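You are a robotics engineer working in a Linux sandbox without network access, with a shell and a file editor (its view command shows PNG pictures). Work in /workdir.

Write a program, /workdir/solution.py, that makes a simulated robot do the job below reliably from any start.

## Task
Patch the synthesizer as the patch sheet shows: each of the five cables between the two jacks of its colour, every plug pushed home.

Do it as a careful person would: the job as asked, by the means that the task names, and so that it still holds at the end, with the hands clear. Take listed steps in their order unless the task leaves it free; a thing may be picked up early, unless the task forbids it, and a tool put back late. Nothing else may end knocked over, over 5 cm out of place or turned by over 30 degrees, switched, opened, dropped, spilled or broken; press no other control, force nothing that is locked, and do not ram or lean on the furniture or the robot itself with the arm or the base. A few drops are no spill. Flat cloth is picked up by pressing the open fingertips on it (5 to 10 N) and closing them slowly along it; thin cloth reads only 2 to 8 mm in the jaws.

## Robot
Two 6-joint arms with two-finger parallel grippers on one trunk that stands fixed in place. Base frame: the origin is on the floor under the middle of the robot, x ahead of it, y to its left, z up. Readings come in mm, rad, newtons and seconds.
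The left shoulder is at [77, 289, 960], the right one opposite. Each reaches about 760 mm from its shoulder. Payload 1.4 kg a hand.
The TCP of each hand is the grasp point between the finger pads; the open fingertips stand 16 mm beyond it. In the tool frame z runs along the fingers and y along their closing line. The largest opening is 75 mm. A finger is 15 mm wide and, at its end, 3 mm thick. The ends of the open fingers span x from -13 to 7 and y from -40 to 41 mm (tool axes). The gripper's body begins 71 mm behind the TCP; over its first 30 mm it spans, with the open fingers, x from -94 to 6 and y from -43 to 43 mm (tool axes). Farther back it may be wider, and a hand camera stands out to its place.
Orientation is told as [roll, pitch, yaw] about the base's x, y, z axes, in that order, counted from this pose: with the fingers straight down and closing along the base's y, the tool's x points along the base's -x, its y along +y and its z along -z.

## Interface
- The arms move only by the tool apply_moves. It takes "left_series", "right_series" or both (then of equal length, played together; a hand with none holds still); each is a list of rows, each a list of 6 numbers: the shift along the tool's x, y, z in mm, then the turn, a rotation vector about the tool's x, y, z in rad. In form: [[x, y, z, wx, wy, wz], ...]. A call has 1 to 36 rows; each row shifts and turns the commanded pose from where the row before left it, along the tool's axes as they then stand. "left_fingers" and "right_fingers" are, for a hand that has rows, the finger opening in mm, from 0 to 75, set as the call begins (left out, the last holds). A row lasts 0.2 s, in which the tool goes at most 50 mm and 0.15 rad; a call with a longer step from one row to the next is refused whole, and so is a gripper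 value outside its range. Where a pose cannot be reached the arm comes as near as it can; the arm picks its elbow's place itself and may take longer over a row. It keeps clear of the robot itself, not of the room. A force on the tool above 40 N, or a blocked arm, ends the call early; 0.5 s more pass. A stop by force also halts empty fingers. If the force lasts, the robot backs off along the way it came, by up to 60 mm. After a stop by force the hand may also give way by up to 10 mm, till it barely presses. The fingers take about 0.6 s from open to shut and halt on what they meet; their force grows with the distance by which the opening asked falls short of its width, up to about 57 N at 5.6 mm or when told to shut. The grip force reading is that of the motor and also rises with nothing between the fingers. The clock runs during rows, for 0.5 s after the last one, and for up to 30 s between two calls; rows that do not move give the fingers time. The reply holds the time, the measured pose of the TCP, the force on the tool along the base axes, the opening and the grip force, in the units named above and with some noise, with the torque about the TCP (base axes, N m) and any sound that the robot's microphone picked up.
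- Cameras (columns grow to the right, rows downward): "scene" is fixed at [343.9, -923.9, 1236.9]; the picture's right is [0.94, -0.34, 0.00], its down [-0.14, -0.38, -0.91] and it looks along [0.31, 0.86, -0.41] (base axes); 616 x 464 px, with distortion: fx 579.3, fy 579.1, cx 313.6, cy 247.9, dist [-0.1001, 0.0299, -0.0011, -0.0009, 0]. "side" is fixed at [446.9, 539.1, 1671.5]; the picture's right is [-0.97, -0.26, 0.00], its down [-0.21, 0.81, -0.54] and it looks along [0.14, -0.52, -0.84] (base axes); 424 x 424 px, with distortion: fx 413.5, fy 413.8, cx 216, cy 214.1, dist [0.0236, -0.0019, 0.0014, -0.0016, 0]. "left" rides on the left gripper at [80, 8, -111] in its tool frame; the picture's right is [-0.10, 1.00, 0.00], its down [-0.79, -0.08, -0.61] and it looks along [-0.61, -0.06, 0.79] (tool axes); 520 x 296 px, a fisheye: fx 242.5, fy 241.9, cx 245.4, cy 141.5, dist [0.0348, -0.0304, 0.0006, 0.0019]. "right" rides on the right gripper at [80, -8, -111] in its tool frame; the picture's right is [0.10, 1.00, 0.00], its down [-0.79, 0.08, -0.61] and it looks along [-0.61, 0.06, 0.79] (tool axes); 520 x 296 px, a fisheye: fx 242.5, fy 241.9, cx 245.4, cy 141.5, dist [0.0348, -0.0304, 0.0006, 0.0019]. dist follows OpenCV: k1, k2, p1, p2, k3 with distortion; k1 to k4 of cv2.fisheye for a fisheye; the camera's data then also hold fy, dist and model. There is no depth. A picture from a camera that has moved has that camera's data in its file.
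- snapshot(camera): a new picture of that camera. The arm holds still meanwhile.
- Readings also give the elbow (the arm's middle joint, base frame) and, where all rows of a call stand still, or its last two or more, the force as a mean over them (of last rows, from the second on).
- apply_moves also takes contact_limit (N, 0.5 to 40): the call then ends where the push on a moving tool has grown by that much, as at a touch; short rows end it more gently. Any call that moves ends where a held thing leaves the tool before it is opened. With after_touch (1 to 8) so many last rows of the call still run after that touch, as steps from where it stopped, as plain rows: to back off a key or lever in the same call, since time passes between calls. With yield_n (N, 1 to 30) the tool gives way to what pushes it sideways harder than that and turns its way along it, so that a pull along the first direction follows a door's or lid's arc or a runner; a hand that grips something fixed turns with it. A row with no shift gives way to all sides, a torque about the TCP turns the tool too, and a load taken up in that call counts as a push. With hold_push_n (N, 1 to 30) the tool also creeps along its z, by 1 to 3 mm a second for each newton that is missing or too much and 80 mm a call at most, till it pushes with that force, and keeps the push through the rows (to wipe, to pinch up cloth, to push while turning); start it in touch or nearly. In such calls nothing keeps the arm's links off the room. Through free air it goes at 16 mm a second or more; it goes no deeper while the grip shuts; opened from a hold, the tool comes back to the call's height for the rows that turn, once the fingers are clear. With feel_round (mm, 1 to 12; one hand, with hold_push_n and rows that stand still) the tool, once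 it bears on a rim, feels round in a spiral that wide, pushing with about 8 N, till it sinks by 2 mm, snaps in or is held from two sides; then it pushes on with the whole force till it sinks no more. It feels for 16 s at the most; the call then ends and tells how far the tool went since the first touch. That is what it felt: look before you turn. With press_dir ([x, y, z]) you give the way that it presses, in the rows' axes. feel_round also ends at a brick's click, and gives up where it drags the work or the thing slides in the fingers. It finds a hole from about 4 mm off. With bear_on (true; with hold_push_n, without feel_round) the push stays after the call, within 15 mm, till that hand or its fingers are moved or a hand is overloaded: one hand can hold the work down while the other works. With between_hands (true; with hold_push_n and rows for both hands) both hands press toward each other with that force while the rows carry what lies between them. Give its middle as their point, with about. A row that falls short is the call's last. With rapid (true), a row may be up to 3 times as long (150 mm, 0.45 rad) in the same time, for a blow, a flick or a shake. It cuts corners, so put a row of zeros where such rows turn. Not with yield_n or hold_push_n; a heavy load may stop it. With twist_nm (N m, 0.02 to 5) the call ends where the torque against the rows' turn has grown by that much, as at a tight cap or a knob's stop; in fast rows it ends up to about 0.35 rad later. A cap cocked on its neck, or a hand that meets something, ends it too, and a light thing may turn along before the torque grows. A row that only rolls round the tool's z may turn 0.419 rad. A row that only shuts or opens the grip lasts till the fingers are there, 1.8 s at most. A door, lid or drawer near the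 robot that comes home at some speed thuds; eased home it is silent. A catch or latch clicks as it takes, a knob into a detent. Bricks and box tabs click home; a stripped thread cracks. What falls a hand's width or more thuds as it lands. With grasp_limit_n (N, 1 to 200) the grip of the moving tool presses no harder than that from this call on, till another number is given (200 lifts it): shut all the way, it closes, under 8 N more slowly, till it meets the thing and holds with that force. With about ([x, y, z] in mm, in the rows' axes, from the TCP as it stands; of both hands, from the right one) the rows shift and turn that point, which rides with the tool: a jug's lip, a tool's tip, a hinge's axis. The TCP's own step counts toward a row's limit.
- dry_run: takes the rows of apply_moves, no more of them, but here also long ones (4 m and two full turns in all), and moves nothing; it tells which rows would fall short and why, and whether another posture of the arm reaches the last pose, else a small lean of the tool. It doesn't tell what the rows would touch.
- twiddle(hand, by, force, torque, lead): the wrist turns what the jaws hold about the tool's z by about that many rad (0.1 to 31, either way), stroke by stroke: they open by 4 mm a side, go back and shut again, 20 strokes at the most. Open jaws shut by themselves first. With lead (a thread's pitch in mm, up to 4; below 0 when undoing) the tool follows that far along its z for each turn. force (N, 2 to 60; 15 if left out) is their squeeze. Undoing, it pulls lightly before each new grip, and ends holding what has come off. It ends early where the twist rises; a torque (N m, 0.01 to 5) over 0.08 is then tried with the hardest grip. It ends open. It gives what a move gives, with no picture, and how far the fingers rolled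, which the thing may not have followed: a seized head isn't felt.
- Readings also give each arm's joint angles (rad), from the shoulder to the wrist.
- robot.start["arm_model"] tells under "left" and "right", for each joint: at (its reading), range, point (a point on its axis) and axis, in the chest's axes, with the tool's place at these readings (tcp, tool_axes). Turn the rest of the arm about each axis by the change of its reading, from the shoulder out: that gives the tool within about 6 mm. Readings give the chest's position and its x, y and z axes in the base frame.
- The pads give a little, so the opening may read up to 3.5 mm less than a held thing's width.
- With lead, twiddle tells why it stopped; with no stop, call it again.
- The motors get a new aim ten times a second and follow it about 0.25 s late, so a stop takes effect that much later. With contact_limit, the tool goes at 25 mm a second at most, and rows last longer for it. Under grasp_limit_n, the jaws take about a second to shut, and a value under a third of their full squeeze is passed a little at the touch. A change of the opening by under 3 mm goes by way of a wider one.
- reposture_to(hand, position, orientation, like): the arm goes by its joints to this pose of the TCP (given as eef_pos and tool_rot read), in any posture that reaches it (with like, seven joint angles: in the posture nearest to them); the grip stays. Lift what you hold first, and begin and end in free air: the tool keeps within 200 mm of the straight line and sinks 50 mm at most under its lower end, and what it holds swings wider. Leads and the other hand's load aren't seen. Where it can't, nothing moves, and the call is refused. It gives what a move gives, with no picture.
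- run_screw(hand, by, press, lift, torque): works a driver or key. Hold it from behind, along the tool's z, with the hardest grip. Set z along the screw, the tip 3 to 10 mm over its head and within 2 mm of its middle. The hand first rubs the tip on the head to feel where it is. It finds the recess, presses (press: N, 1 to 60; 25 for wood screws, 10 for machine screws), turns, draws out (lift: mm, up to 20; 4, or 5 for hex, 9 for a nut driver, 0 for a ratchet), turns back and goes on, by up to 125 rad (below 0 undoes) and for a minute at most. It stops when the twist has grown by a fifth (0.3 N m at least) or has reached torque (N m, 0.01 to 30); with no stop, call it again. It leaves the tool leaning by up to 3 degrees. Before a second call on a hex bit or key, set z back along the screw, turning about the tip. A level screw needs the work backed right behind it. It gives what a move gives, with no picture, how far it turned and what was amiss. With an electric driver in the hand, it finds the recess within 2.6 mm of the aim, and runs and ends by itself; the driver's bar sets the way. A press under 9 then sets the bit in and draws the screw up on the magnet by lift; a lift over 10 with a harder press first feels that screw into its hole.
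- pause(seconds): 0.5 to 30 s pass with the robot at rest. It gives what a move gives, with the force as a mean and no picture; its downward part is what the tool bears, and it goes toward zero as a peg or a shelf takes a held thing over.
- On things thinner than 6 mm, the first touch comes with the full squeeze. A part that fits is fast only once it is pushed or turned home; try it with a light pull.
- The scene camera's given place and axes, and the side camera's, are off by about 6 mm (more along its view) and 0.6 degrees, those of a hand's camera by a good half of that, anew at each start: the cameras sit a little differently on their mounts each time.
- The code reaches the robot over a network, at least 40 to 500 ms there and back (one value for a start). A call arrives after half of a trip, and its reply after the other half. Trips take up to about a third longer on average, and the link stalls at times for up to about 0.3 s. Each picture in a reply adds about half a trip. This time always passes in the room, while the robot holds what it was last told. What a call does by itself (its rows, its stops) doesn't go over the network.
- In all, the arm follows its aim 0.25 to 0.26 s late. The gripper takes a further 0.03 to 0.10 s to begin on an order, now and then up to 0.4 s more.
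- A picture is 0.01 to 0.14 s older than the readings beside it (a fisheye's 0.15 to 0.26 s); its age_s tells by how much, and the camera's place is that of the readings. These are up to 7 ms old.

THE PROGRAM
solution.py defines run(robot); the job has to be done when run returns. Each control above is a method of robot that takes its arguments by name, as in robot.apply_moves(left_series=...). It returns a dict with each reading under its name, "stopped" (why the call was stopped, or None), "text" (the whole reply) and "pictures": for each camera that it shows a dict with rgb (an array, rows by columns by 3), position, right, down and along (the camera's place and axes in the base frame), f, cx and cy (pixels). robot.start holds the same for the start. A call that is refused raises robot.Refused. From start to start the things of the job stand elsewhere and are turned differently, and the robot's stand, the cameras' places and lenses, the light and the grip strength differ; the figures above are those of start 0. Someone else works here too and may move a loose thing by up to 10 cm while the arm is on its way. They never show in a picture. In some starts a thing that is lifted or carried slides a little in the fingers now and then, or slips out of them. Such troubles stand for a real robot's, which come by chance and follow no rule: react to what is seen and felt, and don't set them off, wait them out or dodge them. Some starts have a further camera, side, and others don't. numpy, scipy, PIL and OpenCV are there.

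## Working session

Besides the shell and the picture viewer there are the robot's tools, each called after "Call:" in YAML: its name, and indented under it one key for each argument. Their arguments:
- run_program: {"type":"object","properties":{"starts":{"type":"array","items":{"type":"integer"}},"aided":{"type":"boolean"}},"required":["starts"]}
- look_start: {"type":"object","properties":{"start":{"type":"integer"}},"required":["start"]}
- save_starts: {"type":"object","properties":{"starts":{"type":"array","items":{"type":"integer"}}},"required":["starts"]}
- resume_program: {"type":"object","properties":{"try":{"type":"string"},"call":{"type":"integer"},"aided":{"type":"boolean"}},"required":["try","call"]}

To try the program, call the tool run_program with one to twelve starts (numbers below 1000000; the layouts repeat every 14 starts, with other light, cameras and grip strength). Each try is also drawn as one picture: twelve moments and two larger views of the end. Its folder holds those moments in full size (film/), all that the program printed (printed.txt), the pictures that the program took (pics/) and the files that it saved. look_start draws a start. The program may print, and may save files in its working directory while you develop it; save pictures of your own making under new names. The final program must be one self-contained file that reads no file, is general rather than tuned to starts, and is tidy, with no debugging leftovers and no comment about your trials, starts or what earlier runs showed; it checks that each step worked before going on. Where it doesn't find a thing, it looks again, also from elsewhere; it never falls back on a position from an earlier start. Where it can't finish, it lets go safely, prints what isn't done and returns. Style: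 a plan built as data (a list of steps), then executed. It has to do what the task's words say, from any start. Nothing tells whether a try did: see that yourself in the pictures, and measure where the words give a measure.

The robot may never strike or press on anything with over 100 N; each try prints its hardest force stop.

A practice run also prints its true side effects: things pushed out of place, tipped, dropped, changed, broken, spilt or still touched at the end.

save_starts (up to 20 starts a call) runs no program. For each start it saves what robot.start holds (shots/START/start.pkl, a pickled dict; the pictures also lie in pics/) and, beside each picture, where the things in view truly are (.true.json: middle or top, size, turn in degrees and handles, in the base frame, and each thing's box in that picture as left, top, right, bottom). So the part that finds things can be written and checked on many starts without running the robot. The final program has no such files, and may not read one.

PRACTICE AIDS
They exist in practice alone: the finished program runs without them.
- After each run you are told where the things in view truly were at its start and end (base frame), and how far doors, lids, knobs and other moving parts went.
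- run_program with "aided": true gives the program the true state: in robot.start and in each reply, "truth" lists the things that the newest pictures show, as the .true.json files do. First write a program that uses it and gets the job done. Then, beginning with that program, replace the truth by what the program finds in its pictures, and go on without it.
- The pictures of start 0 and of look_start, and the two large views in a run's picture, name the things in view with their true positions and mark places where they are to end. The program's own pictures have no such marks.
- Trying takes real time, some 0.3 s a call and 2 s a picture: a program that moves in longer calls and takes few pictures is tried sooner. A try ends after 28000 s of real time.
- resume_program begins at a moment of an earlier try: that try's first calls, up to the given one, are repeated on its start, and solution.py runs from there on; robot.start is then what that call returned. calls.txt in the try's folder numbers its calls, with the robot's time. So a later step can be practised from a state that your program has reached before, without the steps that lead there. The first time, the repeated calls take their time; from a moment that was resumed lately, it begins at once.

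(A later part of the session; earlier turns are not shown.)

```bash
cd /workdir; sed -n 1,330p src/f_plan.py
```

```text
# ---------------------------------------------------------------- grasps
# A plug's pose has its origin at the pin's tip and its z axis toward the cable. In a grasp its y axis is the
# closing line, and lean is the angle from the pin to the fingers (above 0 with the camera on the pin's side).

FINGERS_FROM = 24.  # from the pin's tip to where the fingers begin
STEEP = rad(60)
SEATING_LEANS = range(45, 81, 5)
AJAR, NARROW, WIDE = 17., 20., 28.
HANGING_LEG = 225.  # how far the pins hang below the middle of their cable
CABLE_DROP, CABLE_BEND = 321., 68.  # a cable that hangs from a plug: its straight part with the other plug, and its bend
DIRECT_REACH = 570.  # from a shoulder, seen from above: no direct grasp is possible beyond
SWING = .7  # the share of the angle to its cable by which a plug swings when it is let go
STAND_OFF = Pose([0, 0, -55])  # from where a hand comes to the pin that it is to hold
LANE = 70.  # how far apart the plugs of a cable are laid
FREE = np.array([[-100., -600.], [250., 600.]])  # the part of the table on which things may be laid (table frame)

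# How a plug may be let go (degrees): the rise of its cable's end, and the hand's roll about it.
LAY_POSTURES = [(0, 0), (-20, 0), (20, 0), (0, -20), (0, 20), (-35, 0), *itertools.product((30, 60), (0, -30, 30, -60, 60, -90, 90))]

Seat = namedtuple("Seat", "cost turn mouth")
Relay = namedtuple("Relay", "plug held helper")  # a plug in the air, its new hold, and the other hand's pose in its frame
Haul = namedtuple("Haul", "path lay other cost", defaults=[0])  # the path lays a hanging plug as other; then comes the held one


def cheapest(options, judge, most):
    """The least cost and its result, or None, for options that come with rising costs; judge gives an added cost and a result."""
    least, best = np.inf, None
    for cost, option in itertools.islice(options, most):
        if cost + 1 > least:
            break
        extra, result = judge(option) or (np.inf, None)
        if cost + extra < least:
            least, best = cost + extra, result
    log(f"    cheapest {least:.1f}")  # DEV
    return least, best


@functools.cache
def layings():
    """All places and headings in which a plug might be laid, from above in the panel frame."""
    x, y, turn = np.array(list(itertools.product(range(-83, 240, 20), range(-576, 577, 24), rad(range(-180, 180, 15))))).T
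    return np.c_[x, y], np.c_[np.cos(turn), np.sin(turn)]


def nearness(course, others):
    """For courses of points (points by courses by 2), how near each comes to any of the others."""
    if not len(others):
        return np.full(course.shape[1], 999.)
    return KDTree(others).query(course)[0].min(0)


def plug_pose(tip, back, roll=0.):
    """With no roll, the y axis is level and the x axis points down."""
    across = unit(np.cross(UP, back)) if abs(back[2]) < .999 else np.array([0., 1., 0.])
    across = rot(np.asarray(back) * roll) @ across
    return Pose(tip, np.array([np.cross(across, back), across, back]).T)


@functools.lru_cache(maxsize=1000)
def in_hand(lean, bite=PLUG_RADIUS):
    """A plug's pose in the tool frame when the fingertips reach past its axis by bite.

    A hold that is too flat for a jack leaves room for the other hand at the pin.
    """
    axes, side = rot([0, np.pi + lean, 0]), np.sign(lean)
    corners = finger_corners(1, 0)[0] @ axes
    begin = FINGERS_FROM + (5 + bite * np.tan(lean - np.pi / 2) if lean > rad(88) else 0)
    return Pose(axes @ [side * ((side * corners[:, 0]).max() - bite), 0, corners[:, 2].min() - begin], axes)


def pin_hold(lean, turn):
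    """The pose, in a plug's frame, of a hand that holds its pin with this lean, turned so far round it."""
    axes = rot([0, 0, turn]) @ rot([0, np.pi + lean, 0]).T
    inner_corner = finger_corners(1, 0)[0].min(0)
    return Pose(4 * heading(turn) + (PIN + .5) * UP - axes @ inner_corner, axes)


def swing(held, wanted):
    """The poses, in a plug's frame, through which an open hand goes from one hold to another."""
    leans = np.linspace(lean_of(held), lean_of(wanted), 5)[1:-1]
    return [held.inv(), *(in_hand(lean, 4).inv() for lean in leans), wanted.inv()]


def hands_clash(hand, pose, opening, other_pose, other_opening):
    """Whether the two hands get in each other's way so."""
    (mine, r, tips), (theirs, s, _) = (hand_shape(name, NARROW) for name in (hand, HANDS[hand == "left"]))
    gaps = cdist(pose @ mine, other_pose @ theirs) - r[:, None] - s
    hands = ((pose, opening), (other_pose, other_opening))
    for (first, width), (second, other_width) in (hands, hands[::-1]):
        edges = np.concatenate([np.linspace(*finger_corners(side, width)[:2], 20) for side in (-1, 1)])
        if inside_hand(second.inv() @ first @ edges, other_width, 2.5).any():
            return True
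    return gaps[~(tips[:, None] & tips)].min() < 14


def lean_of(held):
    return np.arctan2(-held.R[0, 2], -held.R[2, 2])


def fingertips(opening):
    return np.concatenate([finger_corners(side, opening)[0] for side in (-1, 1)])


def tips_at(point, axes):
    """The tool's pose with these axes that has the lowest part of the shut fingertips at this point."""
    tips = fingertips(0) @ axes.T
    return Pose(point - tips[tips[:, 2] < tips[:, 2].min() + .5].mean(0), axes)


class Touch:
    """A pose of a hand with its fingertips on the ground, or height above it."""

    def __init__(self, bench, arm, tool, opening, cost=0., height=0., away=UP):
        self.bench, self.arm, self.tool, self.opening = bench, arm, tool, opening
        self.cost, self.height, self.away = cost, height, away

    def hover(self, height=40.):
        """A pose to come from and to go back to, pitched as little as the wrist allows; or None."""
        outward = heading(azimuth(self.tool.p - SHOULDER[self.arm.hand]))
        for pitch, way in itertools.product(rad([0, 6, 12, 18]), (-self.tool.R[:, 2], self.away, UP)):
            pose = Pose(self.tool.p + height * way, rot(pitch * np.cross(outward, UP)) @ self.tool.R)
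            if (way[2] > .3 and self.bench.can_take(self.arm, pose, self.opening)
                    and min(self.bench.clearance(self.arm, pose, self.opening)) > 3):
                return pose
        return None


class Grasp(Touch):
    """A way for an arm to take a plug where it lies; the closing jaws turn the plug by skew.

    Where the plug is off the ground the fingers go deeper, by spare at most; the lower finger keeps nearer to it.
    """

    def __init__(self, bench, arm, plug, lean, roll=0., skew=0., spare=0.):
        self.plug, self.lean, self.roll, self.skew, self.spare, self.direct = plug, lean, roll, skew, spare, False
        self.point, back = plug.at(FINGERS_FROM + 5), rot([0, 0, skew]) @ plug.back
        pose = plug_pose(self.point - (FINGERS_FROM + 5) * back, back, roll + np.pi * (lean < 0))
        tool = pose @ in_hand(lean).inv()
        height = (tool @ fingertips(2 * PLUG_RADIUS))[:, 2].min() - min(bench.ground(self.point), plug.lowest())
        self.bite = PLUG_RADIUS + min(height, 0) / max(abs(pose.R[2, 0]), .3)
        self.deeper = min(max(height, 0) / max(-tool.R[2, 2], .3), spare)
        self.held = in_hand(lean, round(self.bite, 1)).shifted([0, 0, -self.deeper])
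        tool = (pose @ self.held.inv()).shifted(tool.R[:, 1] * np.clip(6 * tool.R[2, 1], -3, 3))
        super().__init__(bench, arm, tool, WIDE, 0., height + self.deeper * tool.R[2, 2], -np.sign(lean) * pose.R[:, 0])

    def again(self, plug):
        """The same grasp for a plug that lies a little differently."""
        grasp = Grasp(self.bench, self.arm, plug, self.lean, self.roll, self.skew, self.spare)
        grasp.opening, grasp.direct = self.opening, self.direct
        return grasp


class Planner(Sight):
    """Chooses how to take, lay down and put in plugs."""

    def room_for(self, touch, spare=3.):
        """The hand's least clearance at this touch; below 0 if the arm cannot take it."""
        arm = touch.arm
        if not self.can_take(arm, touch.tool, touch.opening, spare):
            return -1
        on_case = self.ground(touch.tool @ [0, 0, 16]) > self.mat
        tips, rest = self.clearance(arm, touch.tool.shifted(10.5 * on_case * UP), touch.opening)
        room = min(3 * tips - 6, rest - 5)
        return room if room < 0 or touch.hover() else -1

    # -- seating

    def seat_for(self, arm, held, jack, turns=rad(np.arange(-82.5, 83, 7.5)), slants=(0,)):
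        """The plug's best pose at the jack's mouth for this hold, with its cost; or None."""
        place, front, seats = self.panel @ jack_place(jack), azimuth(self.panel.R[:, 0]), []
        for slant, turn in itertools.product(slants, turns):
            mouth = Pose(place, rot([0, 0, front + turn]) @ rot([0, slant, 0]))
            home, entered, high = (mouth.shifted(h * UP) @ held.inv() for h in (HOME, ENTERED, 40))
            if self.can_take(arm, home, NARROW, 10, .1) and self.can_take(arm, high, NARROW, 5, .05):
                tips, rest = self.clearance(arm, entered, NARROW)
                if tips > 1.5 and rest > 1:
                    cost = abs(turn) + .7 * abs(arm.joints(home)[4]) + 8 / min(rest + 4, 25) + 5 / min(tips, 9)
                    seats.append(Seat(cost + 30 * abs(slant), turn, mouth))
        return min(seats, key=lambda seat: seat.cost, default=None)

    def seating_costs(self, jack):
        """What it costs to put a plug into this jack, for each hand and lean (degrees) that can; more with no lean to spare."""
        seats = {(hand, lean): self.seat_for(arm, in_hand(rad(lean)), jack)
                 for hand, arm in self.arms.items() for lean in (*SEATING_LEANS, 85)}
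        return {(hand, lean): seat.cost + 2 * abs(rad(lean) - STEEP) + 2.5 * (lean > 75)
                + 1.2 * (not seats[hand, lean + 5]) + .8 * (not seats[hand, min(lean + 10, 85)])
                for (hand, lean), seat in seats.items() if seat and lean in SEATING_LEANS}

    # -- taking a plug

    def choose_grasp(self, plug, seating, clutter, hands=HANDS):
        """The best way to take a plug, or None. A direct grasp can go into the jack as it is."""
        flat, options, best = max(1 - 1.5 * abs(plug.back[2]), 0), [], None
        rolls = range(-45, 46, 5) if flat > .5 else range(-180, 180, 15)
        leans = [*SEATING_LEANS, *range(90, 141, 10), *range(-40, -141, -10)]
        for hand, lean, roll, skew in itertools.product(hands, leans, rolls, range(-36, 37, 12)):
            if norm(plug.middle - SHOULDER[hand]) < 800:
                anew = 8 + abs(abs(lean) - 80) / 60 + 3 * (lean < 0) + 3 * all(key[0] != hand for key in seating)
                cost = seating.get((hand, lean), anew) + abs(roll) * flat / 40 + abs(skew) / 15
                options.append((cost, hand, lean, roll, skew))
        for cost, hand, lean, roll, skew in sorted(options):
            if best and cost > best.cost:
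                break
            arm, deepest = self.arms[hand], None
            for spare, (opening, extra) in itertools.product((7, 2, -2), ((WIDE, 0), (NARROW, 1.5))):
                grasp = Grasp(self, arm, plug, rad(lean), rad(roll), rad(skew), spare)
                grasp.opening, deepest = opening + abs(skew) / 6, deepest or grasp
                bite = grasp.bite + min(spare, 0)
                grasp.direct = (hand, lean) in seating and bite > 3.5
                grasp.cost = cost + .7 * (PLUG_RADIUS - bite) + 4 * ((hand, lean) in seating and not grasp.direct)
                grasp.cost += extra + (deepest.deeper - grasp.deeper) / 6
                if grasp is deepest and (best and grasp.cost > best.cost or not self.can_take(arm, grasp.tool, opening)):
                    break
                room = self.room_for(grasp) if bite > .8 and not (best and grasp.cost > best.cost) else -1
                if room >= 0:
                    in_the_way = min(inside_hand(grasp.tool.inv() @ clutter, grasp.opening, 2.5).sum(), 30)
                    stretch = max(14 - inverse(hand, grasp.tool)[1], 0)
                    in_loops = max(-5 - self.off_loops(arm, grasp.tool, grasp.opening), 0)
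                    grasp.cost += in_the_way / 6 + 12 / (min(room, 20) + 3) - .5 + stretch / 8 + in_loops / 15
                    best = grasp if best is None or grasp.cost < best.cost else best
        if best:  # DEV
            log(f"grasp {best.arm.hand} lean {np.degrees(best.lean):.0f} roll {np.degrees(best.roll):.0f} skew {np.degrees(best.skew):.0f} bite {best.bite:.1f} direct {best.direct} cost {best.cost:.1f} room {self.room_for(best):.1f} open {best.opening} deeper {best.deeper:.1f} clutter {inside_hand(best.tool.inv() @ clutter, best.opening, 2.5).sum()}/{len(clutter)}")  # DEV
        return best

    # -- a new grip in the air

    def free_in_air(self, arm, pose):
        """Whether the arm takes this pose at ease, with the hand well clear of everything."""
        return (self.can_take(arm, pose, WIDE, 15, .12) and min(self.clearance(arm, pose, WIDE)) > 25
                and self.off_loops(arm, pose, WIDE) > 5)

    def choose_relay(self, arm, held, seating, start, goal, anchor):
        """The cost and the way (or None) for the other hand to hold a plug by its pin while this one takes a better hold.

        The plug is on its way from start to goal; anchor is where its other end is seated.
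        """
        leans = {lean: cost for (hand, lean), cost in seating.items() if hand == arm.hand}
        if not leans or lean_of(held) < 0:
            return np.inf, None
        helper, side, wanted = self.other(arm), 1 if arm.hand == "right" else -1, in_hand(rad(min(leans, key=leans.get)))
        tools, options = swing(held, wanted), []
        holds = [pin_hold(rad(lean), -side * rad(turn)) for turn in range(90, 181, 15) for lean in (135, 150, 120)]
        holds = [hold for hold in holds if not hands_clash(arm.hand, tools[0], 11, hold, AJAR)
                 and not any(hands_clash(arm.hand, tool, NARROW, hold, 3) for tool in tools)]
        tail, most = (start + 40 * UP, 370) if anchor is None else (anchor + 60 * UP, 250)
        places = self.panel @ np.array(list(itertools.product(range(-220, 21, 40), range(-280, 281, 40), range(120, 281, 40))))
        for place in places[(norm(places - tail) < most + 50) & (norm(places - SHOULDER[helper.hand]) < 680)] if holds else ():
            outward, detour = azimuth(place - SHOULDER[arm.hand]), norm(place - start) + norm(place - goal)
            for yaw, tilt, roll in itertools.product(rad(range(-30, 46, 15)), rad((30, 50, 70)), rad((40, 65, 90))):
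                options.append((detour / 150 + abs(yaw) / 2, (place, outward + side * yaw, tilt, side * roll)))

        def judge(option):
            place, yaw, tilt, roll = option
            plug = Pose(place, tool_axes(yaw, tilt) @ rot([0, 0, roll])) @ tools[2].inv()
            cable, ends = np.linspace(plug @ [0, 0, PLUG_LENGTH + 25], tail, 20), [plug @ tools[0], plug @ tools[-1]]
            if norm(cable[0] - tail) > most or not all(self.free_in_air(arm, tool) for tool in ends):
                return None
            for rank, hold in enumerate(plug @ hold for hold in holds):
                if (self.free_in_air(helper, hold) and self.free_in_air(helper, hold @ STAND_OFF)
                        and all(self.links_apart(helper, helper.joints(hold), arm.joints(tool)) > 10 for tool in ends)):
                    fouled = sum(inside_hand(tool.inv() @ cable, 0, 12).sum() for tool in (*ends, hold))
                    return fouled / 2 + rank / 10 + max(norm(cable[0] - tail) - 230, 0) / 50, Relay(plug, wanted, holds[rank])
            return None

        cost, relay = cheapest(sorted(options, key=lambda option: option[0]), judge, 6000)
        if relay: log("relay", arm.hand, "at", self.panel.inv() @ relay.plug.p, "back", relay.plug.R[:, 2] @ self.panel.R, f"to {np.degrees(lean_of(wanted)):.0f} helper lean {np.degrees(np.arccos(-relay.helper.R[2, 2])):.0f} turn {np.degrees(azimuth(relay.helper.R[:, 2])):.0f} q", *[np.degrees(a.joints(relay.plug @ t)).round() for a, t in ((arm, tools[0]), (arm, tools[-1]), (helper, relay.helper))], f"cost {cost:.1f} of {len(holds)}")  # DEV
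        return cost, relay

    # -- laying a plug down

    def on_table(self, places):
        """Places that are given from above in the panel frame, in the table frame."""
        moved = self.table.inv() @ self.panel
        return places @ moved.R[:2, :2].T + moved.p[:2]

    def footing(self, middles, backs):
        """What it costs to lay plugs so, for the edges near them; and which of them lie on the panel."""
        body = middles + np.array([-12, 12])[:, None, None] * backs
        case = box_distance(body, CASE[:, :2])
        mat, free = (box_distance(self.on_table(body), box) for box in (MAT[:, :2], FREE))
        on_panel = ((case < -12) & (body[..., 0] < KNOBS[0, 0] - 12)).all(0)
        beside = ((case > 24) & (abs(mat) > 19) & (free < 0)).all(0)
        cost = 60 / np.maximum(case.min(0) - 20, 1) + 20 / np.maximum(-free.max(0), 1)
        return np.where(on_panel, 0, np.where(beside, cost, np.inf)), on_panel

    def laid(self, costs, middles, backs):
        """Plugs that lie so, each with its cost, the cheapest first."""
        for i in np.argsort(costs)[:np.isfinite(costs).sum()]:
            point = self.panel @ [*middles[i], 0]
            yield costs[i], Plug([*point[:2], self.ground(point) + PLUG_RADIUS], self.panel.R @ [*backs[i], 0])

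    def stages(self, plug, goal, others, anchor):
        """Places to set this plug down on its way to the goal, clear of the others; anchor is where its other end is seated.

        Each comes as the plug that is set down and the plug as it lies once it has swung toward its cable.
        """
        middles, backs = layings()
        start, goal, tail = self.from_above([plug.middle, goal, plug.at(190) if anchor is None else anchor])
        costs, on_panel = self.footing(middles, backs)
        costs[cdist(middles, self.from_above(list(SHOULDER.values()))).min(1) > DIRECT_REACH + 60] = np.inf
        on_nut = nearness(middles + np.array([-10, 0, 10])[:, None, None] * backs, JACK_PLACES[:, :2]) < 17
        costs += np.where(on_panel & on_nut, np.inf, 4 * on_panel)
        costs += norm(middles - start) / 150 + norm(middles - goal) / 200
        bearing = np.arctan2(*backs.T[::-1])
        strain = wrap(np.arctan2(*(tail - middles).T[::-1]) - bearing)
        costs += 1.2 * abs(strain)
        span = norm(middles + 64 * backs - tail)
        if anchor is None:
            costs += np.maximum(span - 200, 0) / 50
        else:
            costs += np.where(span > 235, np.inf, abs(span - 175) / 40)
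        for jack in self.seated:
            if norm(jack_place(jack)[:2] - tail) > 1:
                box = loop_box(jack)[:, :2]
                costs += (1 if box_crossed(box, start, goal) else 3) * box_crossed(box, start, middles)
        course = middles + np.array([-20, 20, 70])[:, None, None] * backs
        costs += np.maximum(65 - nearness(course, self.from_above(others)), 0) / 10
        bearing = bearing + SWING * strain
        swung = self.laid(costs, middles, np.c_[np.cos(bearing), np.sin(bearing)])
        return ((cost, (put, lying)) for (cost, put), (_, lying) in zip(self.laid(costs, middles, backs), swung))

    def direct_take(self, plug, seating, skews):
        """The cost and the grasp with which a plug that lies so, give or take these skews, goes straight into its jack."""
        for (hand, lean), cost in sorted(seating.items(), key=lambda item: item[1]):
            if norm((plug.middle - SHOULDER[hand])[:2]) < DIRECT_REACH:
                takes = (Grasp(self, self.arms[hand], plug, rad(lean), 0, skew) for skew in skews)
                if all(self.room_for(take) > 4 and self.off_loops(take.arm, take.tool, WIDE) > -5 for take in takes):
                    return cost - min(seating.values()), Grasp(self, self.arms[hand], plug, rad(lean))
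```

```bash
cd /workdir; ls runs | tail -30; grep -n "=====\|CHECKPOINT\|push \|enter tip\|regrip\|gap\|heard\|TROUBLE\|POPPED\|REVIEWED" runs/022_start43/log.txt | cut -c1-190 | tail -90
```

```text
017_start18
017_start19
017_start20
017_start21
017_start22
017_start23
017_start24
017_start25
017_start26
018_start26
019_start32
019_start40
020_start28
020_start29
020_start30
020_start33
020_start34
020_start35
020_start36
020_start37
020_start38
020_start39
020_start41
020_start54
021_start54
022_start43
022_start50
022_start52
022_start68
023_start54
777:push 11 tip [  1.2  -0.2 -15.6] [-5.9  0.2 15.1] 0
779:push 14 tip [  0.8  -0.3 -17.4] [-6.7  0.1 19.2] 0
780:   TEXT ['heard: snap']
782:push 17 tip [  1.1  -0.4 -18.5] [-7.6 -0.2 23.3] 1
787:CHECKPOINT 528 8
788:========= a purple plug into IN jack 6
848:enter tip [ 1.  -0.5 -7.3] [ 2.3  0.6 -0.6]
851:push 5 tip [  0.6  -1.5 -11.4] [-5.5  0.2  9. ] 0
858:regrip [ 1.2  1.8 -0.2]
859:   TEXT ['heard: snap']
861:push 5 tip [  3.   -0.  -15.2] [-3.6 -1.5  6.2] 1
866:CHECKPOINT 580 9
867:========= a purple plug into OUT jack 3
925:enter tip [ 1.4 -1.1 -3.2] [-6.4 -1.9 10.4]
961:enter tip [-0.5  0.9 -8.6] [0.4 0.1 3.2]
964:push 5 tip [ -0.6  -0.4 -12. ] [-0.3  0.5  5.9] 0
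966:push 8 tip [ -0.8  -0.9 -14.7] [-1.7  0.   9.4] 0
967:   TEXT ['heard: snap']
969:push 11 tip [ -2.5  -0.7 -19.4] [ 0.2 -0.5 10.1] 1
974:CHECKPOINT 653 10
975:========= a yellow plug into OUT jack 1
1023:enter tip [ 0.5 -0.1 -6.9] [ 0.1 -0.5  2. ]
1026:push 5 tip [-0.4 -0.8 -9.7] [ 1.3 -0.2  3. ] 0
1033:regrip [0.3 1.6 0.4]
1035:push 5 tip [ 0.2  2.1 -9.9] [ 2.1 -1.   4.8] 0
1037:push 8 tip [ -0.6   2.  -12.3] [ 0.6 -0.9  5.3] 0
1039:push 11 tip [ -2.1   2.4 -16.5] [ 0.7 -1.7  8.4] 0
1040:   TEXT ['heard: snap']
1042:push 14 tip [ -2.8   2.4 -20.8] [-3.4  0.  13.3] 1
1047:CHECKPOINT 704 11
1048:========= a yellow plug into IN jack 1
1108:enter tip [ 0.3 -0.3 -8.4] [-0.4  1.6  3.6]
1111:push 5 tip [-0.1  0.  -9.8] [ 1.5 -1.3  4.8] 0
1118:regrip [0.2 0.7 1. ]
1120:push 5 tip [ 0.6  1.4 -8.3] [1.2 0.1 3.6] 0
1122:push 8 tip [ -0.9   0.3 -10.8] [0.9 0.9 7.2] 0
1124:push 11 tip [ -1.9   0.7 -13.9] [-0.6  0.2 10.7] 0
1125:   TEXT ['heard: snap']
1127:push 14 tip [ -2.9   0.5 -18.6] [ 0.6 -0.5 12. ] 1
1132:CHECKPOINT 761 12
1133:========= a red plug into OUT jack 2
1210:enter tip [-0.9  0.5 -5. ] [-6.1  1.9  8.9]
1238:enter tip [ 2.2  0.8 -1.8] [-4.8  2.9  7.3]
1287:enter tip [ 0.1  0.6 -5.7] [-5.5  2.   8.7]
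1313:enter tip [ 0.5  3.1 -5.3] [-2.6  1.7  4.2]
1316:push 5 tip [-0.4  3.2 -5.7] [ 3.6 -1.1  2.6] 0
1323:regrip [-0.1  0.3  0.2]
1325:push 5 tip [-0.8  3.2 -5.6] [ 1.9 -0.9  3.1] 0
1327:push 8 tip [-1.9  2.1 -9.2] [ 2.5 -1.4  5.2] 0
1329:push 11 tip [ -2.5   3.4 -12.8] [ 0.3 -0.7 10.1] 0
1331:push 14 tip [ -3.    4.1 -17.4] [-0.2 -1.  12.8] 0
1332:   TEXT ['heard: snap']
1334:push 17 tip [ -3.6   4.4 -20.1] [-0.1 -1.4 14.7] 1
1339:CHECKPOINT 900 13
1340:========= a red plug into IN jack 3
1398:enter tip [ 0.4  1.1 -8.1] [0.  0.3 3.1]
1401:push 5 tip [ -0.7   0.6 -10. ] [ 2.6 -1.1  3.4] 0
1403:push 8 tip [ -1.3   0.9 -12.6] [ 1.3 -1.1  7.5] 0
1405:push 11 tip [ -1.6   1.3 -15.3] [ 0.5  0.2 11.8] 0
1406:   TEXT ['heard: snap']
1408:push 14 tip [ -2.7   1.4 -20.9] [ 2.4 -1.7 12.6] 1
1413:CHECKPOINT 947 14
1414:========= a look at all plugs
1421:gap ('IN', 0) -0.6 evidence 1.14 of 2
1422:   TRUE gap 0.0 tilt 1
1423:gap ('IN', 2) -1.0 evidence 1.70 of 2
1424:   TRUE gap 0.0 tilt 1
1425:gap ('IN', 3) 1.3 evidence 1.23 of 2
1426:   TRUE gap 4.0 tilt 1
1427:gap ('IN', 4) -4.7 evidence 0.76 of 2
1428:   TRUE gap 0.0 tilt 0
1429:gap ('IN', 5) 0.2 evidence 0.39 of 2
1430:   TRUE gap 1.0 tilt 0
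1435:gap ('IN', 5) 0.6 evidence 1.22 of 3
1436:   TRUE gap 1.0 tilt 0
1437:gap ('OUT', 0) -0.3 evidence 0.10 of 3
1438:   TRUE gap 0.0 tilt 0
1443:gap ('OUT', 0) 0.5 evidence 0.76 of 4
1444:   TRUE gap 0.0 tilt 0
1445:gap ('OUT', 1) 1.2 evidence 1.36 of 4
1446:   TRUE gap 0.0 tilt 0
1447:gap ('OUT', 2) 1.4 evidence 1.39 of 4
1448:   TRUE gap 0.0 tilt 1
1449:gap ('OUT', 3) 2.0 evidence 1.72 of 4
1450:   TRUE gap 1.0 tilt 0
1451:gap ('OUT', 4) -0.8 evidence 0.35 of 4
1452:   TRUE gap 0.0 tilt 1
1457:gap ('OUT', 4) 0.2 evidence 0.98 of 5
1458:   TRUE gap 0.0 tilt 1
1459:REVIEWED [] {('IN', 0): np.float64(-0.6018899824481423), ('IN', 2): np.float64(-0.9820721036699069), ('IN', 3): np.float64(1.2802645341412244), ('IN', 4): np.float64(-4.659320848078778)
```

```bash
cd /workdir; cat src/e_sight.py
```

```text
# ---------------------------------------------------------------- seeing plugs

# The coloured parts of a plug along its axis: from, to, radius.
SECTIONS = ((PIN, PIN + BODY, PLUG_RADIUS), (PIN + BODY, PLUG_LENGTH, 3.1), (PLUG_LENGTH, PLUG_LENGTH + 7, CABLE_RADIUS))
FARTHEST_LOOK = 460.
REACH = np.array([[-300., -640., -200.], [268., 640., 400.]])  # where plugs are looked for (table frame)


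class Plug:
    """The middle of a plug's body and the direction from there to its cable."""

    def __init__(self, middle, back):
        self.middle, self.back = np.array(middle, float), unit(back)
        self.tip = self.at(0)

    def at(self, distance):
        return self.middle + (distance - MIDDLE) * self.back

    def lowest(self):
        rim = PLUG_RADIUS * np.hypot(*self.back[:2])
        return min(self.tip[2] - PIN_RADIUS / 2, self.at(PIN)[2] - rim, self.at(PIN + BODY)[2] - rim)


def outside_plug(eye, rays, middles, backs, sections=SECTIONS):
    """By how much each ray misses each of these plugs (plugs by rays); below 0 where it hits."""
    tips = middles - MIDDLE * backs - eye
    cos = backs @ rays.T
    sin = np.sqrt(np.maximum(1 - cos * cos, 1e-6))
    across = abs(np.cross(backs, tips) @ rays.T) / sin
    along = (cos * (tips @ rays.T) - (backs * tips).sum(1)[:, None]) / sin
    misses = []
    for start, end, radius in sections:
        bulge = abs(cos) * np.sqrt(np.maximum(radius ** 2 - across ** 2, 0))
        misses.append(np.maximum(across - radius, np.maximum(start * sin - along, along - end * sin) - bulge))
    return np.min(misses, 0)


class Window:
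    """The pixels of a picture round a place, with how much each one tells about a plug of one colour."""

    def __init__(self, view, colour, panel, place, radius=42.):
        self.eye, self.doubt = view.pose.p, np.hypot(view.doubt, view.spread * norm(place - panel.p))
        distance = norm(place - self.eye)
        self.pixel = distance / view.f[0]
        centre, half = view.project(place), radius / self.pixel * 1.2
        stride = max(1, int(.9 / self.pixel))
        u, v = np.meshgrid(*[np.arange(max(0, int(c - half)), min(n, int(c + half)), stride)
                             for c, n in zip(centre, view.size)])
        u, v = u.ravel(), v.ravel()
        self.rays = view.rays(np.stack([u, v], -1))
        self.value = view.colour(colour)[v, u]
        others = cv2.dilate((view.cable_pixels() > (view.colour(colour) > .2)).astype(np.uint8), np.ones((3, 3)))
        hidden = (view.clear[v, u] == 0) | (others[v, u] > 0) | screened(panel, self.eye, self.eye + distance * self.rays)
        self.weight = np.where(hidden, self.value > .5, 1.) * (self.rays @ unit(place - self.eye) > distance / np.hypot(distance, radius))
        self.shift = np.zeros(3)

    def cover(self, middles, backs, softness, pixels=np.s_[:]):
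        miss = outside_plug(self.eye + self.shift, self.rays[pixels], middles, backs)
        return 1 / (1 + np.exp(np.clip(miss / max(softness, .4 * self.pixel), -30, 30)))

    def near(self, plug, reach):
        miss = outside_plug(self.eye + self.shift, self.rays, plug.middle[None], plug.back[None])[0]
        return np.flatnonzero((miss < reach) & (self.weight > 0))

    def agreement(self, plug):
        """The share of the plug's body that is in sight, how much of that has the colour, and how much round it."""
        arguments = (self.eye + self.shift, self.rays, plug.middle[None], plug.back[None])
        body, whole = outside_plug(*arguments, SECTIONS[:1])[0], outside_plug(*arguments)[0]
        inner = (body < -self.pixel / 2) & (self.weight > 0)
        rim = (whole > 1.2 * self.pixel) & (body < 3 + 1.2 * self.pixel) & (self.weight > 0)
        stem = (whole < -self.pixel / 4) & (body > 2) & (self.weight > 0)
        in_sight = inner.sum() / max((body < -self.pixel / 2).sum(), 1)
        return np.array([in_sight] + [(self.value[part].sum() + 2 * usual) / (part.sum() + 2)
                                      for part, usual in ((inner, .5), (rim, .2), (stem, .7))])


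def fit_plug(windows, plug, prior, softness=(2., 2., 1.2, 1.2, .6, .6, 0, 0, 0, 0)):
    """Move a plug till its outline matches all windows. prior(plug) gives further misfits, in sigmas."""
    steps, count = np.vstack([np.zeros(6), np.diag([.05] * 3 + [.003] * 3)]), len(windows)
    for window in windows:
        window.shift = np.zeros(3)
    for soft in softness:
        variants = [Plug(plug.middle + s[:3], plug.back + s[3:]) for s in steps]
        middles, backs = np.array([p.middle for p in variants]), np.array([p.back for p in variants])
        info, pull = np.diag([.01] * 3 + [4.] * 3 + [0.] * 3 * count), np.zeros(6 + 3 * count)

        def add(misfits, columns, signs):
            J = ((misfits[1:] - misfits[0]) / steps[1:].sum(1)[:, None])[signs[0]] * signs[1][:, None]
            info[np.ix_(columns, columns)] += J @ J.T
            pull[columns] -= J @ misfits[0]

        add(np.array([prior(p) for p in variants]), np.arange(6), (np.arange(6), np.ones(6)))
        for i, window in enumerate(windows):
            pixels, own = window.near(plug, 4 * max(soft, window.pixel)), 6 + 3 * i + np.arange(3)
            add(window.cover(middles, backs, soft, pixels) - window.value[pixels], np.r_[:6, own],
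                (np.r_[:6, :3], np.r_[np.ones(6), -np.ones(3)]))
            info[own, own] += window.doubt ** -2
            pull[own] -= window.shift / window.doubt ** 2
        step = np.linalg.solve(info, pull)
        step /= max(1, norm(step[:3]) / 4, norm(step[3:6]) / .25)
        plug = Plug(plug.middle + step[:3], plug.back + step[3:6])
        for i, window in enumerate(windows):
            window.shift = window.shift + step[6 + 3 * i:9 + 3 * i]
    plug.spread = np.linalg.inv(info)[:3, :3]
    return plug


def plug_evidence(windows, plug):
    """How well the windows bear a plug out: about 1 for each that shows it, below 0 for each that denies it."""
    total = 0.
    for window in windows:
        in_sight, inner, rim, stem = window.agreement(plug)
        strain = max(norm(window.shift) / window.doubt - 2, 0)
        total += min(1.5 * in_sight, 1) * min(1.35 / window.pixel, 1) ** 2 * max(1 - 3 * (1 - inner) - 1.5 * rim - .8 * (1 - stem) - .3 * strain, -1)
    return total


def sphere_directions(count):
    z = np.linspace(-1, 1, count)
    turn = 2.39996 * np.arange(count)
    return np.stack([np.sqrt(1 - z * z) * np.cos(turn), np.sqrt(1 - z * z) * np.sin(turn), z], -1)


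class Sight(Bench):
    """Finds plugs and cables in pictures."""

    def from_above(self, points):
        return (self.panel.inv() @ points)[..., :2]

    def ground(self, point):
        """The height of what is under a point: the panel, the mat or the table."""
        if box_distance(self.from_above(point), CASE[:, :2]) < 0:
            return self.panel.p[2]
        return self.panel.p[2] + (MAT if box_distance((self.table.inv() @ point)[:2], MAT[:, :2]) < 5 else TABLE)[1, 2]

    def flat(self, plug):
        """How far a plug is from lying flat on the ground, in sigmas."""
        return np.array([(plug.middle[2] - PLUG_RADIUS - self.ground(plug.middle)) / .3, plug.back[2] / .005])

    def resting(self, plug):
        """A plug most likely touches the ground, and most likely lies flat; it is not sunk into the table."""
        height, slope = (plug.lowest() - self.ground(plug.middle)) / 1.2, plug.back[2] / .06
        over_table = (self.table.inv() @ plug.middle)[0] > TABLE[0, 0] + 15
        sunk = over_table * min(plug.lowest() - self.panel.p[2] - TABLE[1, 2], 0) / .7
        return np.array([height / (1 + (height / 2) ** 2) ** .4, slope / (1 + (slope / 1.5) ** 2) ** .45, sunk])

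    def thick_places(self, views, colour, top):
        """Places at which the pictures show this colour as thick as a plug's body."""
        widths = [cv2.distanceTransform((v.colour(colour) > .45).astype(np.uint8), cv2.DIST_L2, 5) for v in views]
        widest = [cv2.dilate(w, np.ones((5, 5))) for w in widths]
        heights, found = self.mat + np.r_[PLUG_RADIUS, -60:top:3], []
        for view, width in zip(views, widths):
            ridge = cv2.GaussianBlur(width, (0, 0), 1.5)
            for pixel in np.argwhere((ridge == cv2.dilate(ridge, np.ones((7, 7)))) & (width > 1.3))[:, ::-1]:
                points = view.on_level(np.tile(pixel, (len(heights), 1)), heights)
                local = self.table.inv() @ points
                score = .4 * (heights == heights[0]) - .002 * abs(heights - self.mat)
                for other, wide in zip(views, widest):
                    pixel_size = norm(points - other.pose.p) / other.f[0]
                    radius = (other.sample(wide, other.project(points)) - .5) * pixel_size
                    match = np.maximum(1 - (np.maximum(5.8 - radius, .8 * (radius - 5.8)) / (1.8 + pixel_size)) ** 2, -1)
                    counts = self.in_sight(other, points) & (norm(points - other.pose.p) < FARTHEST_LOOK) | (other is view)
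                    score += np.where(counts, match, np.maximum(match, 0))
                score[(box_distance(self.panel.inv() @ points, CASE) < 0) | (box_distance(local, REACH) > 0)
                      | ((local[:, 0] > CASE[0, 0]) & (heights < self.mat - 8))] = -9
                found += [(score.max(), points[score.argmax()]), (score[0], points[0])]
        places = []
        for score, point in sorted(found, key=lambda f: -f[0]):
            if score > .6 and all(norm(point - p) > 12 for p in places):
                places.append(point)
        return places

    def plug_at(self, views, colour, place):
        """The plug that fits the pictures best about this place, with the evidence for it."""
        windows = [Window(view, colour, self.panel, place) for view in views if norm(view.pose.p - place) < FARTHEST_LOOK]
        windows = [window for window in windows if window.weight.any()]
        backs = np.vstack([sphere_directions(140)[42:], [heading(a) for a in rad(np.arange(0, 360, 15))]])
        misfit = np.zeros(len(backs))
        for window in windows:
            pixels = np.flatnonzero(window.weight)[::3]
            cover = window.cover(np.tile(place, (len(backs), 1)), backs, 1.5, pixels)
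            misfit += ((cover - window.value[pixels]) ** 2).sum(1) * window.pixel ** 2
        back, level, fits = backs[misfit.argmin()], backs[-24:][misfit[-24:].argmin()], []
        starts = [(level, self.flat), (-level, self.flat), (back, self.resting), (back * [-1, -1, 1], self.resting)]
        for start, prior in starts + [(-back, self.resting)] * int(back[2] > .3):
            plug = fit_plug(windows, Plug(place, start), prior)
            evidence = plug_evidence(windows, plug)
            fits.append((evidence + .2 * (prior == self.flat), evidence, plug))
        return max(fits, key=lambda fit: fit[0])[1:]

    def loose_plugs(self, views, colour, top=130.):
        """The plugs of this colour that the pictures show outside the jacks, the surest first."""
        taken = [self.panel @ (jack_place(jack) + [0, 0, BODY / 2]) for jack in self.seated]
        found = []

        def try_at(place):
            if any(norm(place - p) < 14 for p in taken + [plug.middle for _, plug in found]):
                return None
            evidence, plug = self.plug_at(views, colour, place)
            log(f"    {colour} at {self.panel.inv() @ plug.middle} heading {np.degrees(azimuth(plug.back)):.0f} rise {np.degrees(np.arcsin(plug.back[2])):.0f} evidence {evidence:.2f}")  # DEV
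            found.extend([(evidence, plug)] * int(evidence > .5))
            return plug

        places = self.thick_places(views, colour, top)[:8]
        for place, plug in [(place, try_at(place)) for place in places]:
            if plug and len(found) + list(self.seated.values()).count(colour) < 2 and place[2] < self.mat + 10:
                for side in (-15, 15):  # two plugs side by side show as one
                    try_at(plug.middle + side * np.cross(plug.back, UP))
        plugs = []
        for evidence, plug in sorted(found, key=lambda f: -f[0]):
            plug.evidence = evidence
            if all(norm(plug.middle - p) > 11 for p in taken + [other.middle for other in plugs]):
                plugs.append(plug)
        return plugs[:2 - list(self.seated.values()).count(colour)]

    def clutter(self, views, plug):
        """Points round a plug at which the pictures show other plugs and cables."""
        steps = np.arange(-48., 49, 3)
        grid = np.array(list(itertools.product(steps, steps, (2, 6, 10, 15, 21, 28))))
        grid = (grid + [*plug.middle[:2], self.ground(plug.middle)]).reshape(len(steps), -1, 3)
        shown, denied = 0, False
        for view in views:
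            own = outside_plug(view.pose.p, unit(grid - view.pose.p).reshape(-1, 3), plug.middle[None], plug.back[None]) < 2.5
            seen = self.in_sight(view, grid) & ~own.reshape(grid.shape[:2])
            coloured = view.sample(cv2.dilate(view.cable_pixels(), np.ones((3, 3))), view.project(grid)) > 0
            shown, denied = shown + (seen & coloured), denied | (seen & ~coloured)
        return grid[(shown > 1) & ~denied]

    def cable_on_mat(self, views, colour, least):
        """Points along a cable where at least so many pictures show it on the mat, and its direction at each."""
        grid = self.table @ plane_grid(*MAT.T[:2], 1.5, CABLE_RADIUS - PANEL_HEIGHT)
        shown, denied = np.zeros(grid.shape[:2]), np.zeros(grid.shape[:2])
        for view in views:
            seen = self.in_sight(view, grid) & (norm(grid - view.pose.p) < 450)
            value = view.sample(view.colour(colour), view.project(grid)) * seen
            shown += cv2.dilate(value, np.ones((3, 3))) > .35
            denied += cv2.erode(seen.astype(np.uint8), np.ones((7, 7))) * (cv2.dilate(value, np.ones((7, 7))) < .2)
        cloud, points, tangents = grid[(shown >= least) & (shown > 2 * denied)], [], []
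        for point in cloud[::3]:
            if all(norm(point - other) > 8 for other in points[-60:]):
                near = cloud[norm(cloud - point) < 9]
                if len(near) > 10:
                    spreads, axes = np.linalg.eigh(np.cov(near.T))
                    if spreads[2] > 2 * spreads[1]:
                        points.append(point + axes[:, 1] * ((near.mean(0) - point) @ axes[:, 1]))
                        tangents.append(axes[:, 2])
        return np.reshape(points, (-1, 3)), np.reshape(tangents, (-1, 3))
```

```bash
cd /workdir; grep -n "=====\|CHECKPOINT\|push \|enter tip\|regrip\|gap\|heard\|TROUBLE\|POPPED\|REVIEWED" runs/022_start43/log.txt | cut -c1-190 | head -90; cat dev/devhooks.py dev/truth.py; cat dev/exp9.py
```

```text
94:CHECKPOINT 64 0
95:========= the purple cable out from behind the synthesizer
140:CHECKPOINT 98 1
141:========= the purple cable out from behind the synthesizer
154:CHECKPOINT 104 2
155:========= a green plug into OUT jack 5
203:enter tip [-0.1  0.2 -7.1] [ 0.4 -0.7  2.5]
206:push 5 tip [-0.6  0.8 -9.4] [ 1.7 -0.2  3.1] 0
213:regrip [ 0.3  0.4 -0.3]
215:push 5 tip [  0.1   0.3 -11.1] [0.4 1.  3.4] 0
217:push 8 tip [ -0.8   0.8 -14.9] [0.4 1.5 6.6] 0
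218:   TEXT ['heard: snap']
220:push 11 tip [ -2.5   1.2 -19.5] [1.9 1.5 8.9] 1
225:CHECKPOINT 150 3
226:========= a blue plug into IN jack 5
284:enter tip [ 0.2 -0.3 -7.5] [-2.6 -1.1  3.9]
287:push 5 tip [-0.3 -0.6 -9.5] [-0.4  1.   5.6] 0
294:regrip [0.4 1.8 0.2]
296:push 5 tip [-0.   2.3 -9.3] [ 0.2 -0.2  4.6] 0
298:push 8 tip [ -0.8   2.3 -12.2] [ 0.3 -0.1  7.1] 0
300:push 11 tip [ -2.3   2.  -16.3] [4.2 2.  6.8] 0
301:   TEXT ['heard: snap']
303:push 14 tip [ -3.2   0.7 -20.4] [ 0.8  0.3 11.7] 1
308:CHECKPOINT 198 4
309:========= a blue plug into OUT jack 4
372:enter tip [ 0.3 -1.6 -4.4] [-5.1 -0.8  9.7]
397:enter tip [ 1.4 -0.2 -1.3] [-4.9 -0.8  6.1]
429:enter tip [ 1.4  0.7 -2. ] [-1.4 -0.7  6.3]
454:enter tip [ 1.  -0.9 -2.3] [-0.4 -0.8  5.3]
479:enter tip [ 1.8  1.2 -1.4] [-2.4 -1.4  5.9]
506:enter tip [ 0.6  0.4 -4. ] [-4.  -2.1  6. ]
508:TROUBLE the pin does not find the jack 
522:CHECKPOINT 349 5
523:========= a blue plug into OUT jack 4
590:enter tip [ 0.1 -0.6 -7. ] [-0.3  0.8  2.9]
593:push 5 tip [ -0.2  -1.  -10.1] [1.  0.7 5.5] 0
595:push 8 tip [ -0.8  -0.7 -12.9] [-0.4  0.2  8.9] 0
596:   TEXT ['heard: snap']
598:push 11 tip [ -2.1  -0.9 -17.7] [1.6 1.9 9.6] 1
603:CHECKPOINT 401 6
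604:========= a green plug into IN jack 4
661:enter tip [-0.6  0.1 -8.8] [-2.5 -0.8  4.7]
664:push 5 tip [ -0.4  -0.5 -10.4] [-0.5  0.3  4.7] 0
671:regrip [0.5 1.7 0.4]
673:push 5 tip [ -0.    0.3 -11.2] [-0.5  0.2  6.3] 0
675:push 8 tip [ -0.4   0.4 -14.8] [-5.7 -0.2 11.7] 0
677:push 11 tip [ -0.9   0.1 -17.5] [-6.  -1.1 15.2] 0
679:push 14 tip [ -1.2  -0.3 -18.6] [-7.9 -0.2 17.9] 0
681:push 17 tip [ -2.5  -0.  -19.6] [-2.6 -0.5 19.3] 0
688:regrip [ 0.6  0.9 -0.6]
690:push 5 tip [  2.7   0.6 -13.1] [-2.7 -0.5  7.9] 0
692:push 8 tip [  2.2   0.8 -15.5] [-2.  -1.5 10.2] 0
694:push 11 tip [  1.6   0.1 -17.1] [-6.  -2.6 14.8] 0
696:push 14 tip [  1.   -0.1 -18.4] [-5.7 -0.6 18. ] 0
698:push 17 tip [ -0.1   0.1 -19.6] [-5.  -1.5 20.7] 0
705:regrip [1.4 1.  0.2]
707:push 5 tip [  6.4   0.7 -12.1] [-2.7 -1.2  7.2] 0
709:push 8 tip [  6.3   0.7 -14.4] [-6.6 -1.9 12.8] 0
711:push 11 tip [  5.6  -0.  -16.7] [-8.1 -2.1 18. ] 0
713:push 14 tip [  5.7  -0.3 -17.7] [-7.5 -1.3 20.6] 0
715:push 17 tip [  4.2  -0.6 -19. ] [-4.   0.  18.7] 0
717:push 20 tip [  2.6  -1.8 -21.7] [-6.8 -1.2 23.1] 0
728:gap ('IN', 3) 3.4 evidence 1.68 of 2
729:   TRUE gap 4.0 tilt 1
734:gap ('IN', 3) 3.0 evidence 2.34 of 3
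735:   TRUE gap 4.0 tilt 1
736:TROUBLE the plug does not snap in 
738:CHECKPOINT 492 7
739:========= a green plug into IN jack 4
746:gap ('IN', 3) 3.3 evidence 1.60 of 2
747:   TRUE gap 4.0 tilt 1
752:gap ('IN', 3) 2.8 evidence 2.38 of 3
753:   TRUE gap 4.0 tilt 1
760:push 5 tip [ -0.8   0.7 -12.4] [-1.1  0.5  7.8] 0
762:push 8 tip [ -0.8   0.7 -15. ] [-3.4 -0.5 12.2] 0
764:push 11 tip [ -1.5   0.3 -16.9] [-10.   -1.8  19.3] 0
771:regrip [1.4 1.1 0.5]
773:push 5 tip [  2.6   0.9 -11.7] [-1.1 -1.7  6.2] 0
775:push 8 tip [  2.1   0.6 -13.7] [-2.8 -1.4 11. ] 0
777:push 11 tip [  1.2  -0.2 -15.6] [-5.9  0.2 15.1] 0
779:push 14 tip [  0.8  -0.3 -17.4] [-6.7  0.1 19.2] 0
780:   TEXT ['heard: snap']
782:push 17 tip [  1.1  -0.4 -18.5] [-7.6 -0.2 23.3] 1
787:CHECKPOINT 528 8
788:========= a purple plug into IN jack 6
848:enter tip [ 1.  -0.5 -7.3] [ 2.3  0.6 -0.6]
851:push 5 tip [  0.6  -1.5 -11.4] [-5.5  0.2  9. ] 0
858:regrip [ 1.2  1.8 -0.2]
859:   TEXT ['heard: snap']
861:push 5 tip [  3.   -0.  -15.2] [-3.6 -1.5  6.2] 1
import pickle, time, os
np.set_printoptions(precision=1, suppress=True, linewidth=200)
_LOGF = open('log.txt', 'a')
def log(*a):
    print(*a, file=_LOGF, flush=True)
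_N = [0]
_TRUTH = {}
def dump(view, bench):
    _N[0] += 1
    os.makedirs('v', exist_ok=True)
    d = dict(name=view.name, rgb=view.rgb, f=view.f, c=view.c, k=view.k, fisheye=view.fisheye, pose=(view.pose.p, view.pose.R), given=(view.given.p, view.given.R), clear=np.packbits(view.clear),
             panel=bench.panel and (bench.panel.p, bench.panel.R), seated=dict(bench.seated), truth=_TRUTH.get('last'),
             arms={h: dict(q=a.q, reading=(a.reading.p, a.reading.R), errors=a.errors, opening=a.opening, pose=(a.pose.p, a.pose.R), camera=(a.camera.p, a.camera.R)) for h, a in bench.arms.items()})
    pickle.dump(d, open(f'v/{_N[0]:03d}.pkl', 'wb'))
    if bench.face.learnt and not bench.seated: pickle.dump(bench.face.__dict__, open('v/face.pkl', 'wb'))
    log(f'[pic {_N[0]} {view.name}]')
class Spy:
    def __init__(s, robot): s.r = robot; s.start = robot.start; s.Refused = robot.Refused; s.n = 0
    def __getattr__(s, k):
        f = getattr(s.r, k)
        def g(**kw):
            r = f(**kw); s.n += 1; _TRUTH['t'] = r.get('t') or _TRUTH.get('t', 0)
            if k == 'snapshot': _TRUTH['last'] = r.get('truth')
            extra = [l for l in r.get('text', '').split('\n') if not any(l.startswith(x) for x in ('t:', 'left_', 'right_', 'chest', 'taken', 'left joints', 'right joints'))]
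            extra = [l for l in extra if not l.startswith(('every row', 'stops so far'))]
            if extra: log('   TEXT', extra)
            return r
        return g

def truths(name):
    return [t for t in _TRUTH.get('last') or [] if t['name']==name]
def true_panel(b):
    t=truths('desk synthesizer')
    if t: _TRUTH['panel']=(np.array(t[0]['centre'])+[0,0,18.5],t[0]['yaw']+90)
    if 'panel' not in _TRUTH: return None
    return Pose(_TRUTH['panel'][0],rot([0,0,rad(_TRUTH['panel'][1])]))@Pose([-2,0,0])
def true_plugs_now(b,colour):
    P=true_panel(b)
    if P is None: return []
    F=b.panel@P.inv();out=[]
    for t in truths(colour+' patch plug'):
        a,k=rad(t['yaw']+90),rad(t['tilt']);back=F.R@(heading(a)*np.sin(k)+UP*np.cos(k))
        out.append((Plug(F@np.array(t['centre'],float)+2*back,back),t))
    return out
def show(b,p):
    return f"{b.panel.inv()@p.middle} head {np.degrees(azimuth(p.back@b.panel.R)):.0f} rise {np.degrees(np.arcsin(p.back[2])):.0f}"
def check_lying(b,colour,plugs):
    log('LYING',colour,[show(b,p)+f' ev {p.evidence:.1f}' for p in plugs],'TRUE',[show(b,p) for p,t in true_plugs_now(b,colour)])
def check_hand(b,arm,colour,held,snap=True):
    if not _TRUTH.get('last'): return
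    if snap: b.picture(arm.hand)
    for p,t in true_plugs_now(b,colour):
        if norm(p.middle-arm.pose.p)<35:
            a=p.back@arm.pose.R;log('   INHAND tip',arm.pose.inv()@p.tip,'model',held.p,'lean',round(np.degrees(np.arctan2(-a[0],-a[2])),1),'ERR',p.tip-arm.pose@held.p)
def check_seat(b,jack,colour):
    for p,t in true_plugs_now(b,colour):
        if norm(p.tip-b.panel@jack_place(jack))<20: log('   TRUE gap',t['centre'][2]-806,'tilt',t['tilt'])
def film(b,arm=None):
    if _TRUTH.get('last'):
        b.picture(b.fixed[0])
        if arm: b.picture(arm.hand)
class _P(pickle.Pickler):
    def persistent_id(s,o):
        if isinstance(o,Spy): return 'robot'
        if isinstance(o,type) and globals().get(o.__name__) is o and o.__name__ in ('Patcher','Arm','Pose','View','Face','Plug','Step','Grasp','Touch','Ear'): return o.__name__
class _U(pickle.Unpickler):
    def persistent_load(s,n): return s.robot if n=='robot' else globals()[n]
def checkpoint(b,tries):
    order=b.order
    n=b.robot.n;index=sum(tries.values());log('CHECKPOINT',n,index)
    _P(open(f'ck_{n}.pkl','wb')).dump((b,order,tries,dict(_TRUTH)))
    if index>=_STOP[0] or _TRUTH.get('t',0)>_STOP[1]: log('CUT');raise Done()
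class Done(BaseException): pass
_STOP=[999,3300]
def restore(robot,path):
    u=_U(open(path,'rb'));u.robot=robot;b,order,tries,t=u.load();_TRUTH.update(t)
    b.__dict__.setdefault("staged",{c:[] for c in COLOURS});b.__dict__.setdefault("table",b.panel)
    robot.n=int(path.split('_')[-1][:-4])
    return b,order,tries
def told(b,g):
    return f"{g.arm.hand} at {b.panel.inv()@g.plug.middle} heading {np.degrees(azimuth(g.plug.back@b.panel.R)):.0f} rise {np.degrees(np.arcsin(g.plug.back[2])):.0f} roll {np.degrees(g.roll):.0f} lean {np.degrees(g.lean):.0f} room {b.room_for(g):.0f}"

def run(robot):
    b,order,tries=restore(robot,'/workdir/runs/020_start54/ck_60.pkl')
    _STOP[0]=sum(tries.values())+4;_STOP[1]=9999
    try: work(b,tries)
    except Done: pass
    b.free_hands()
```

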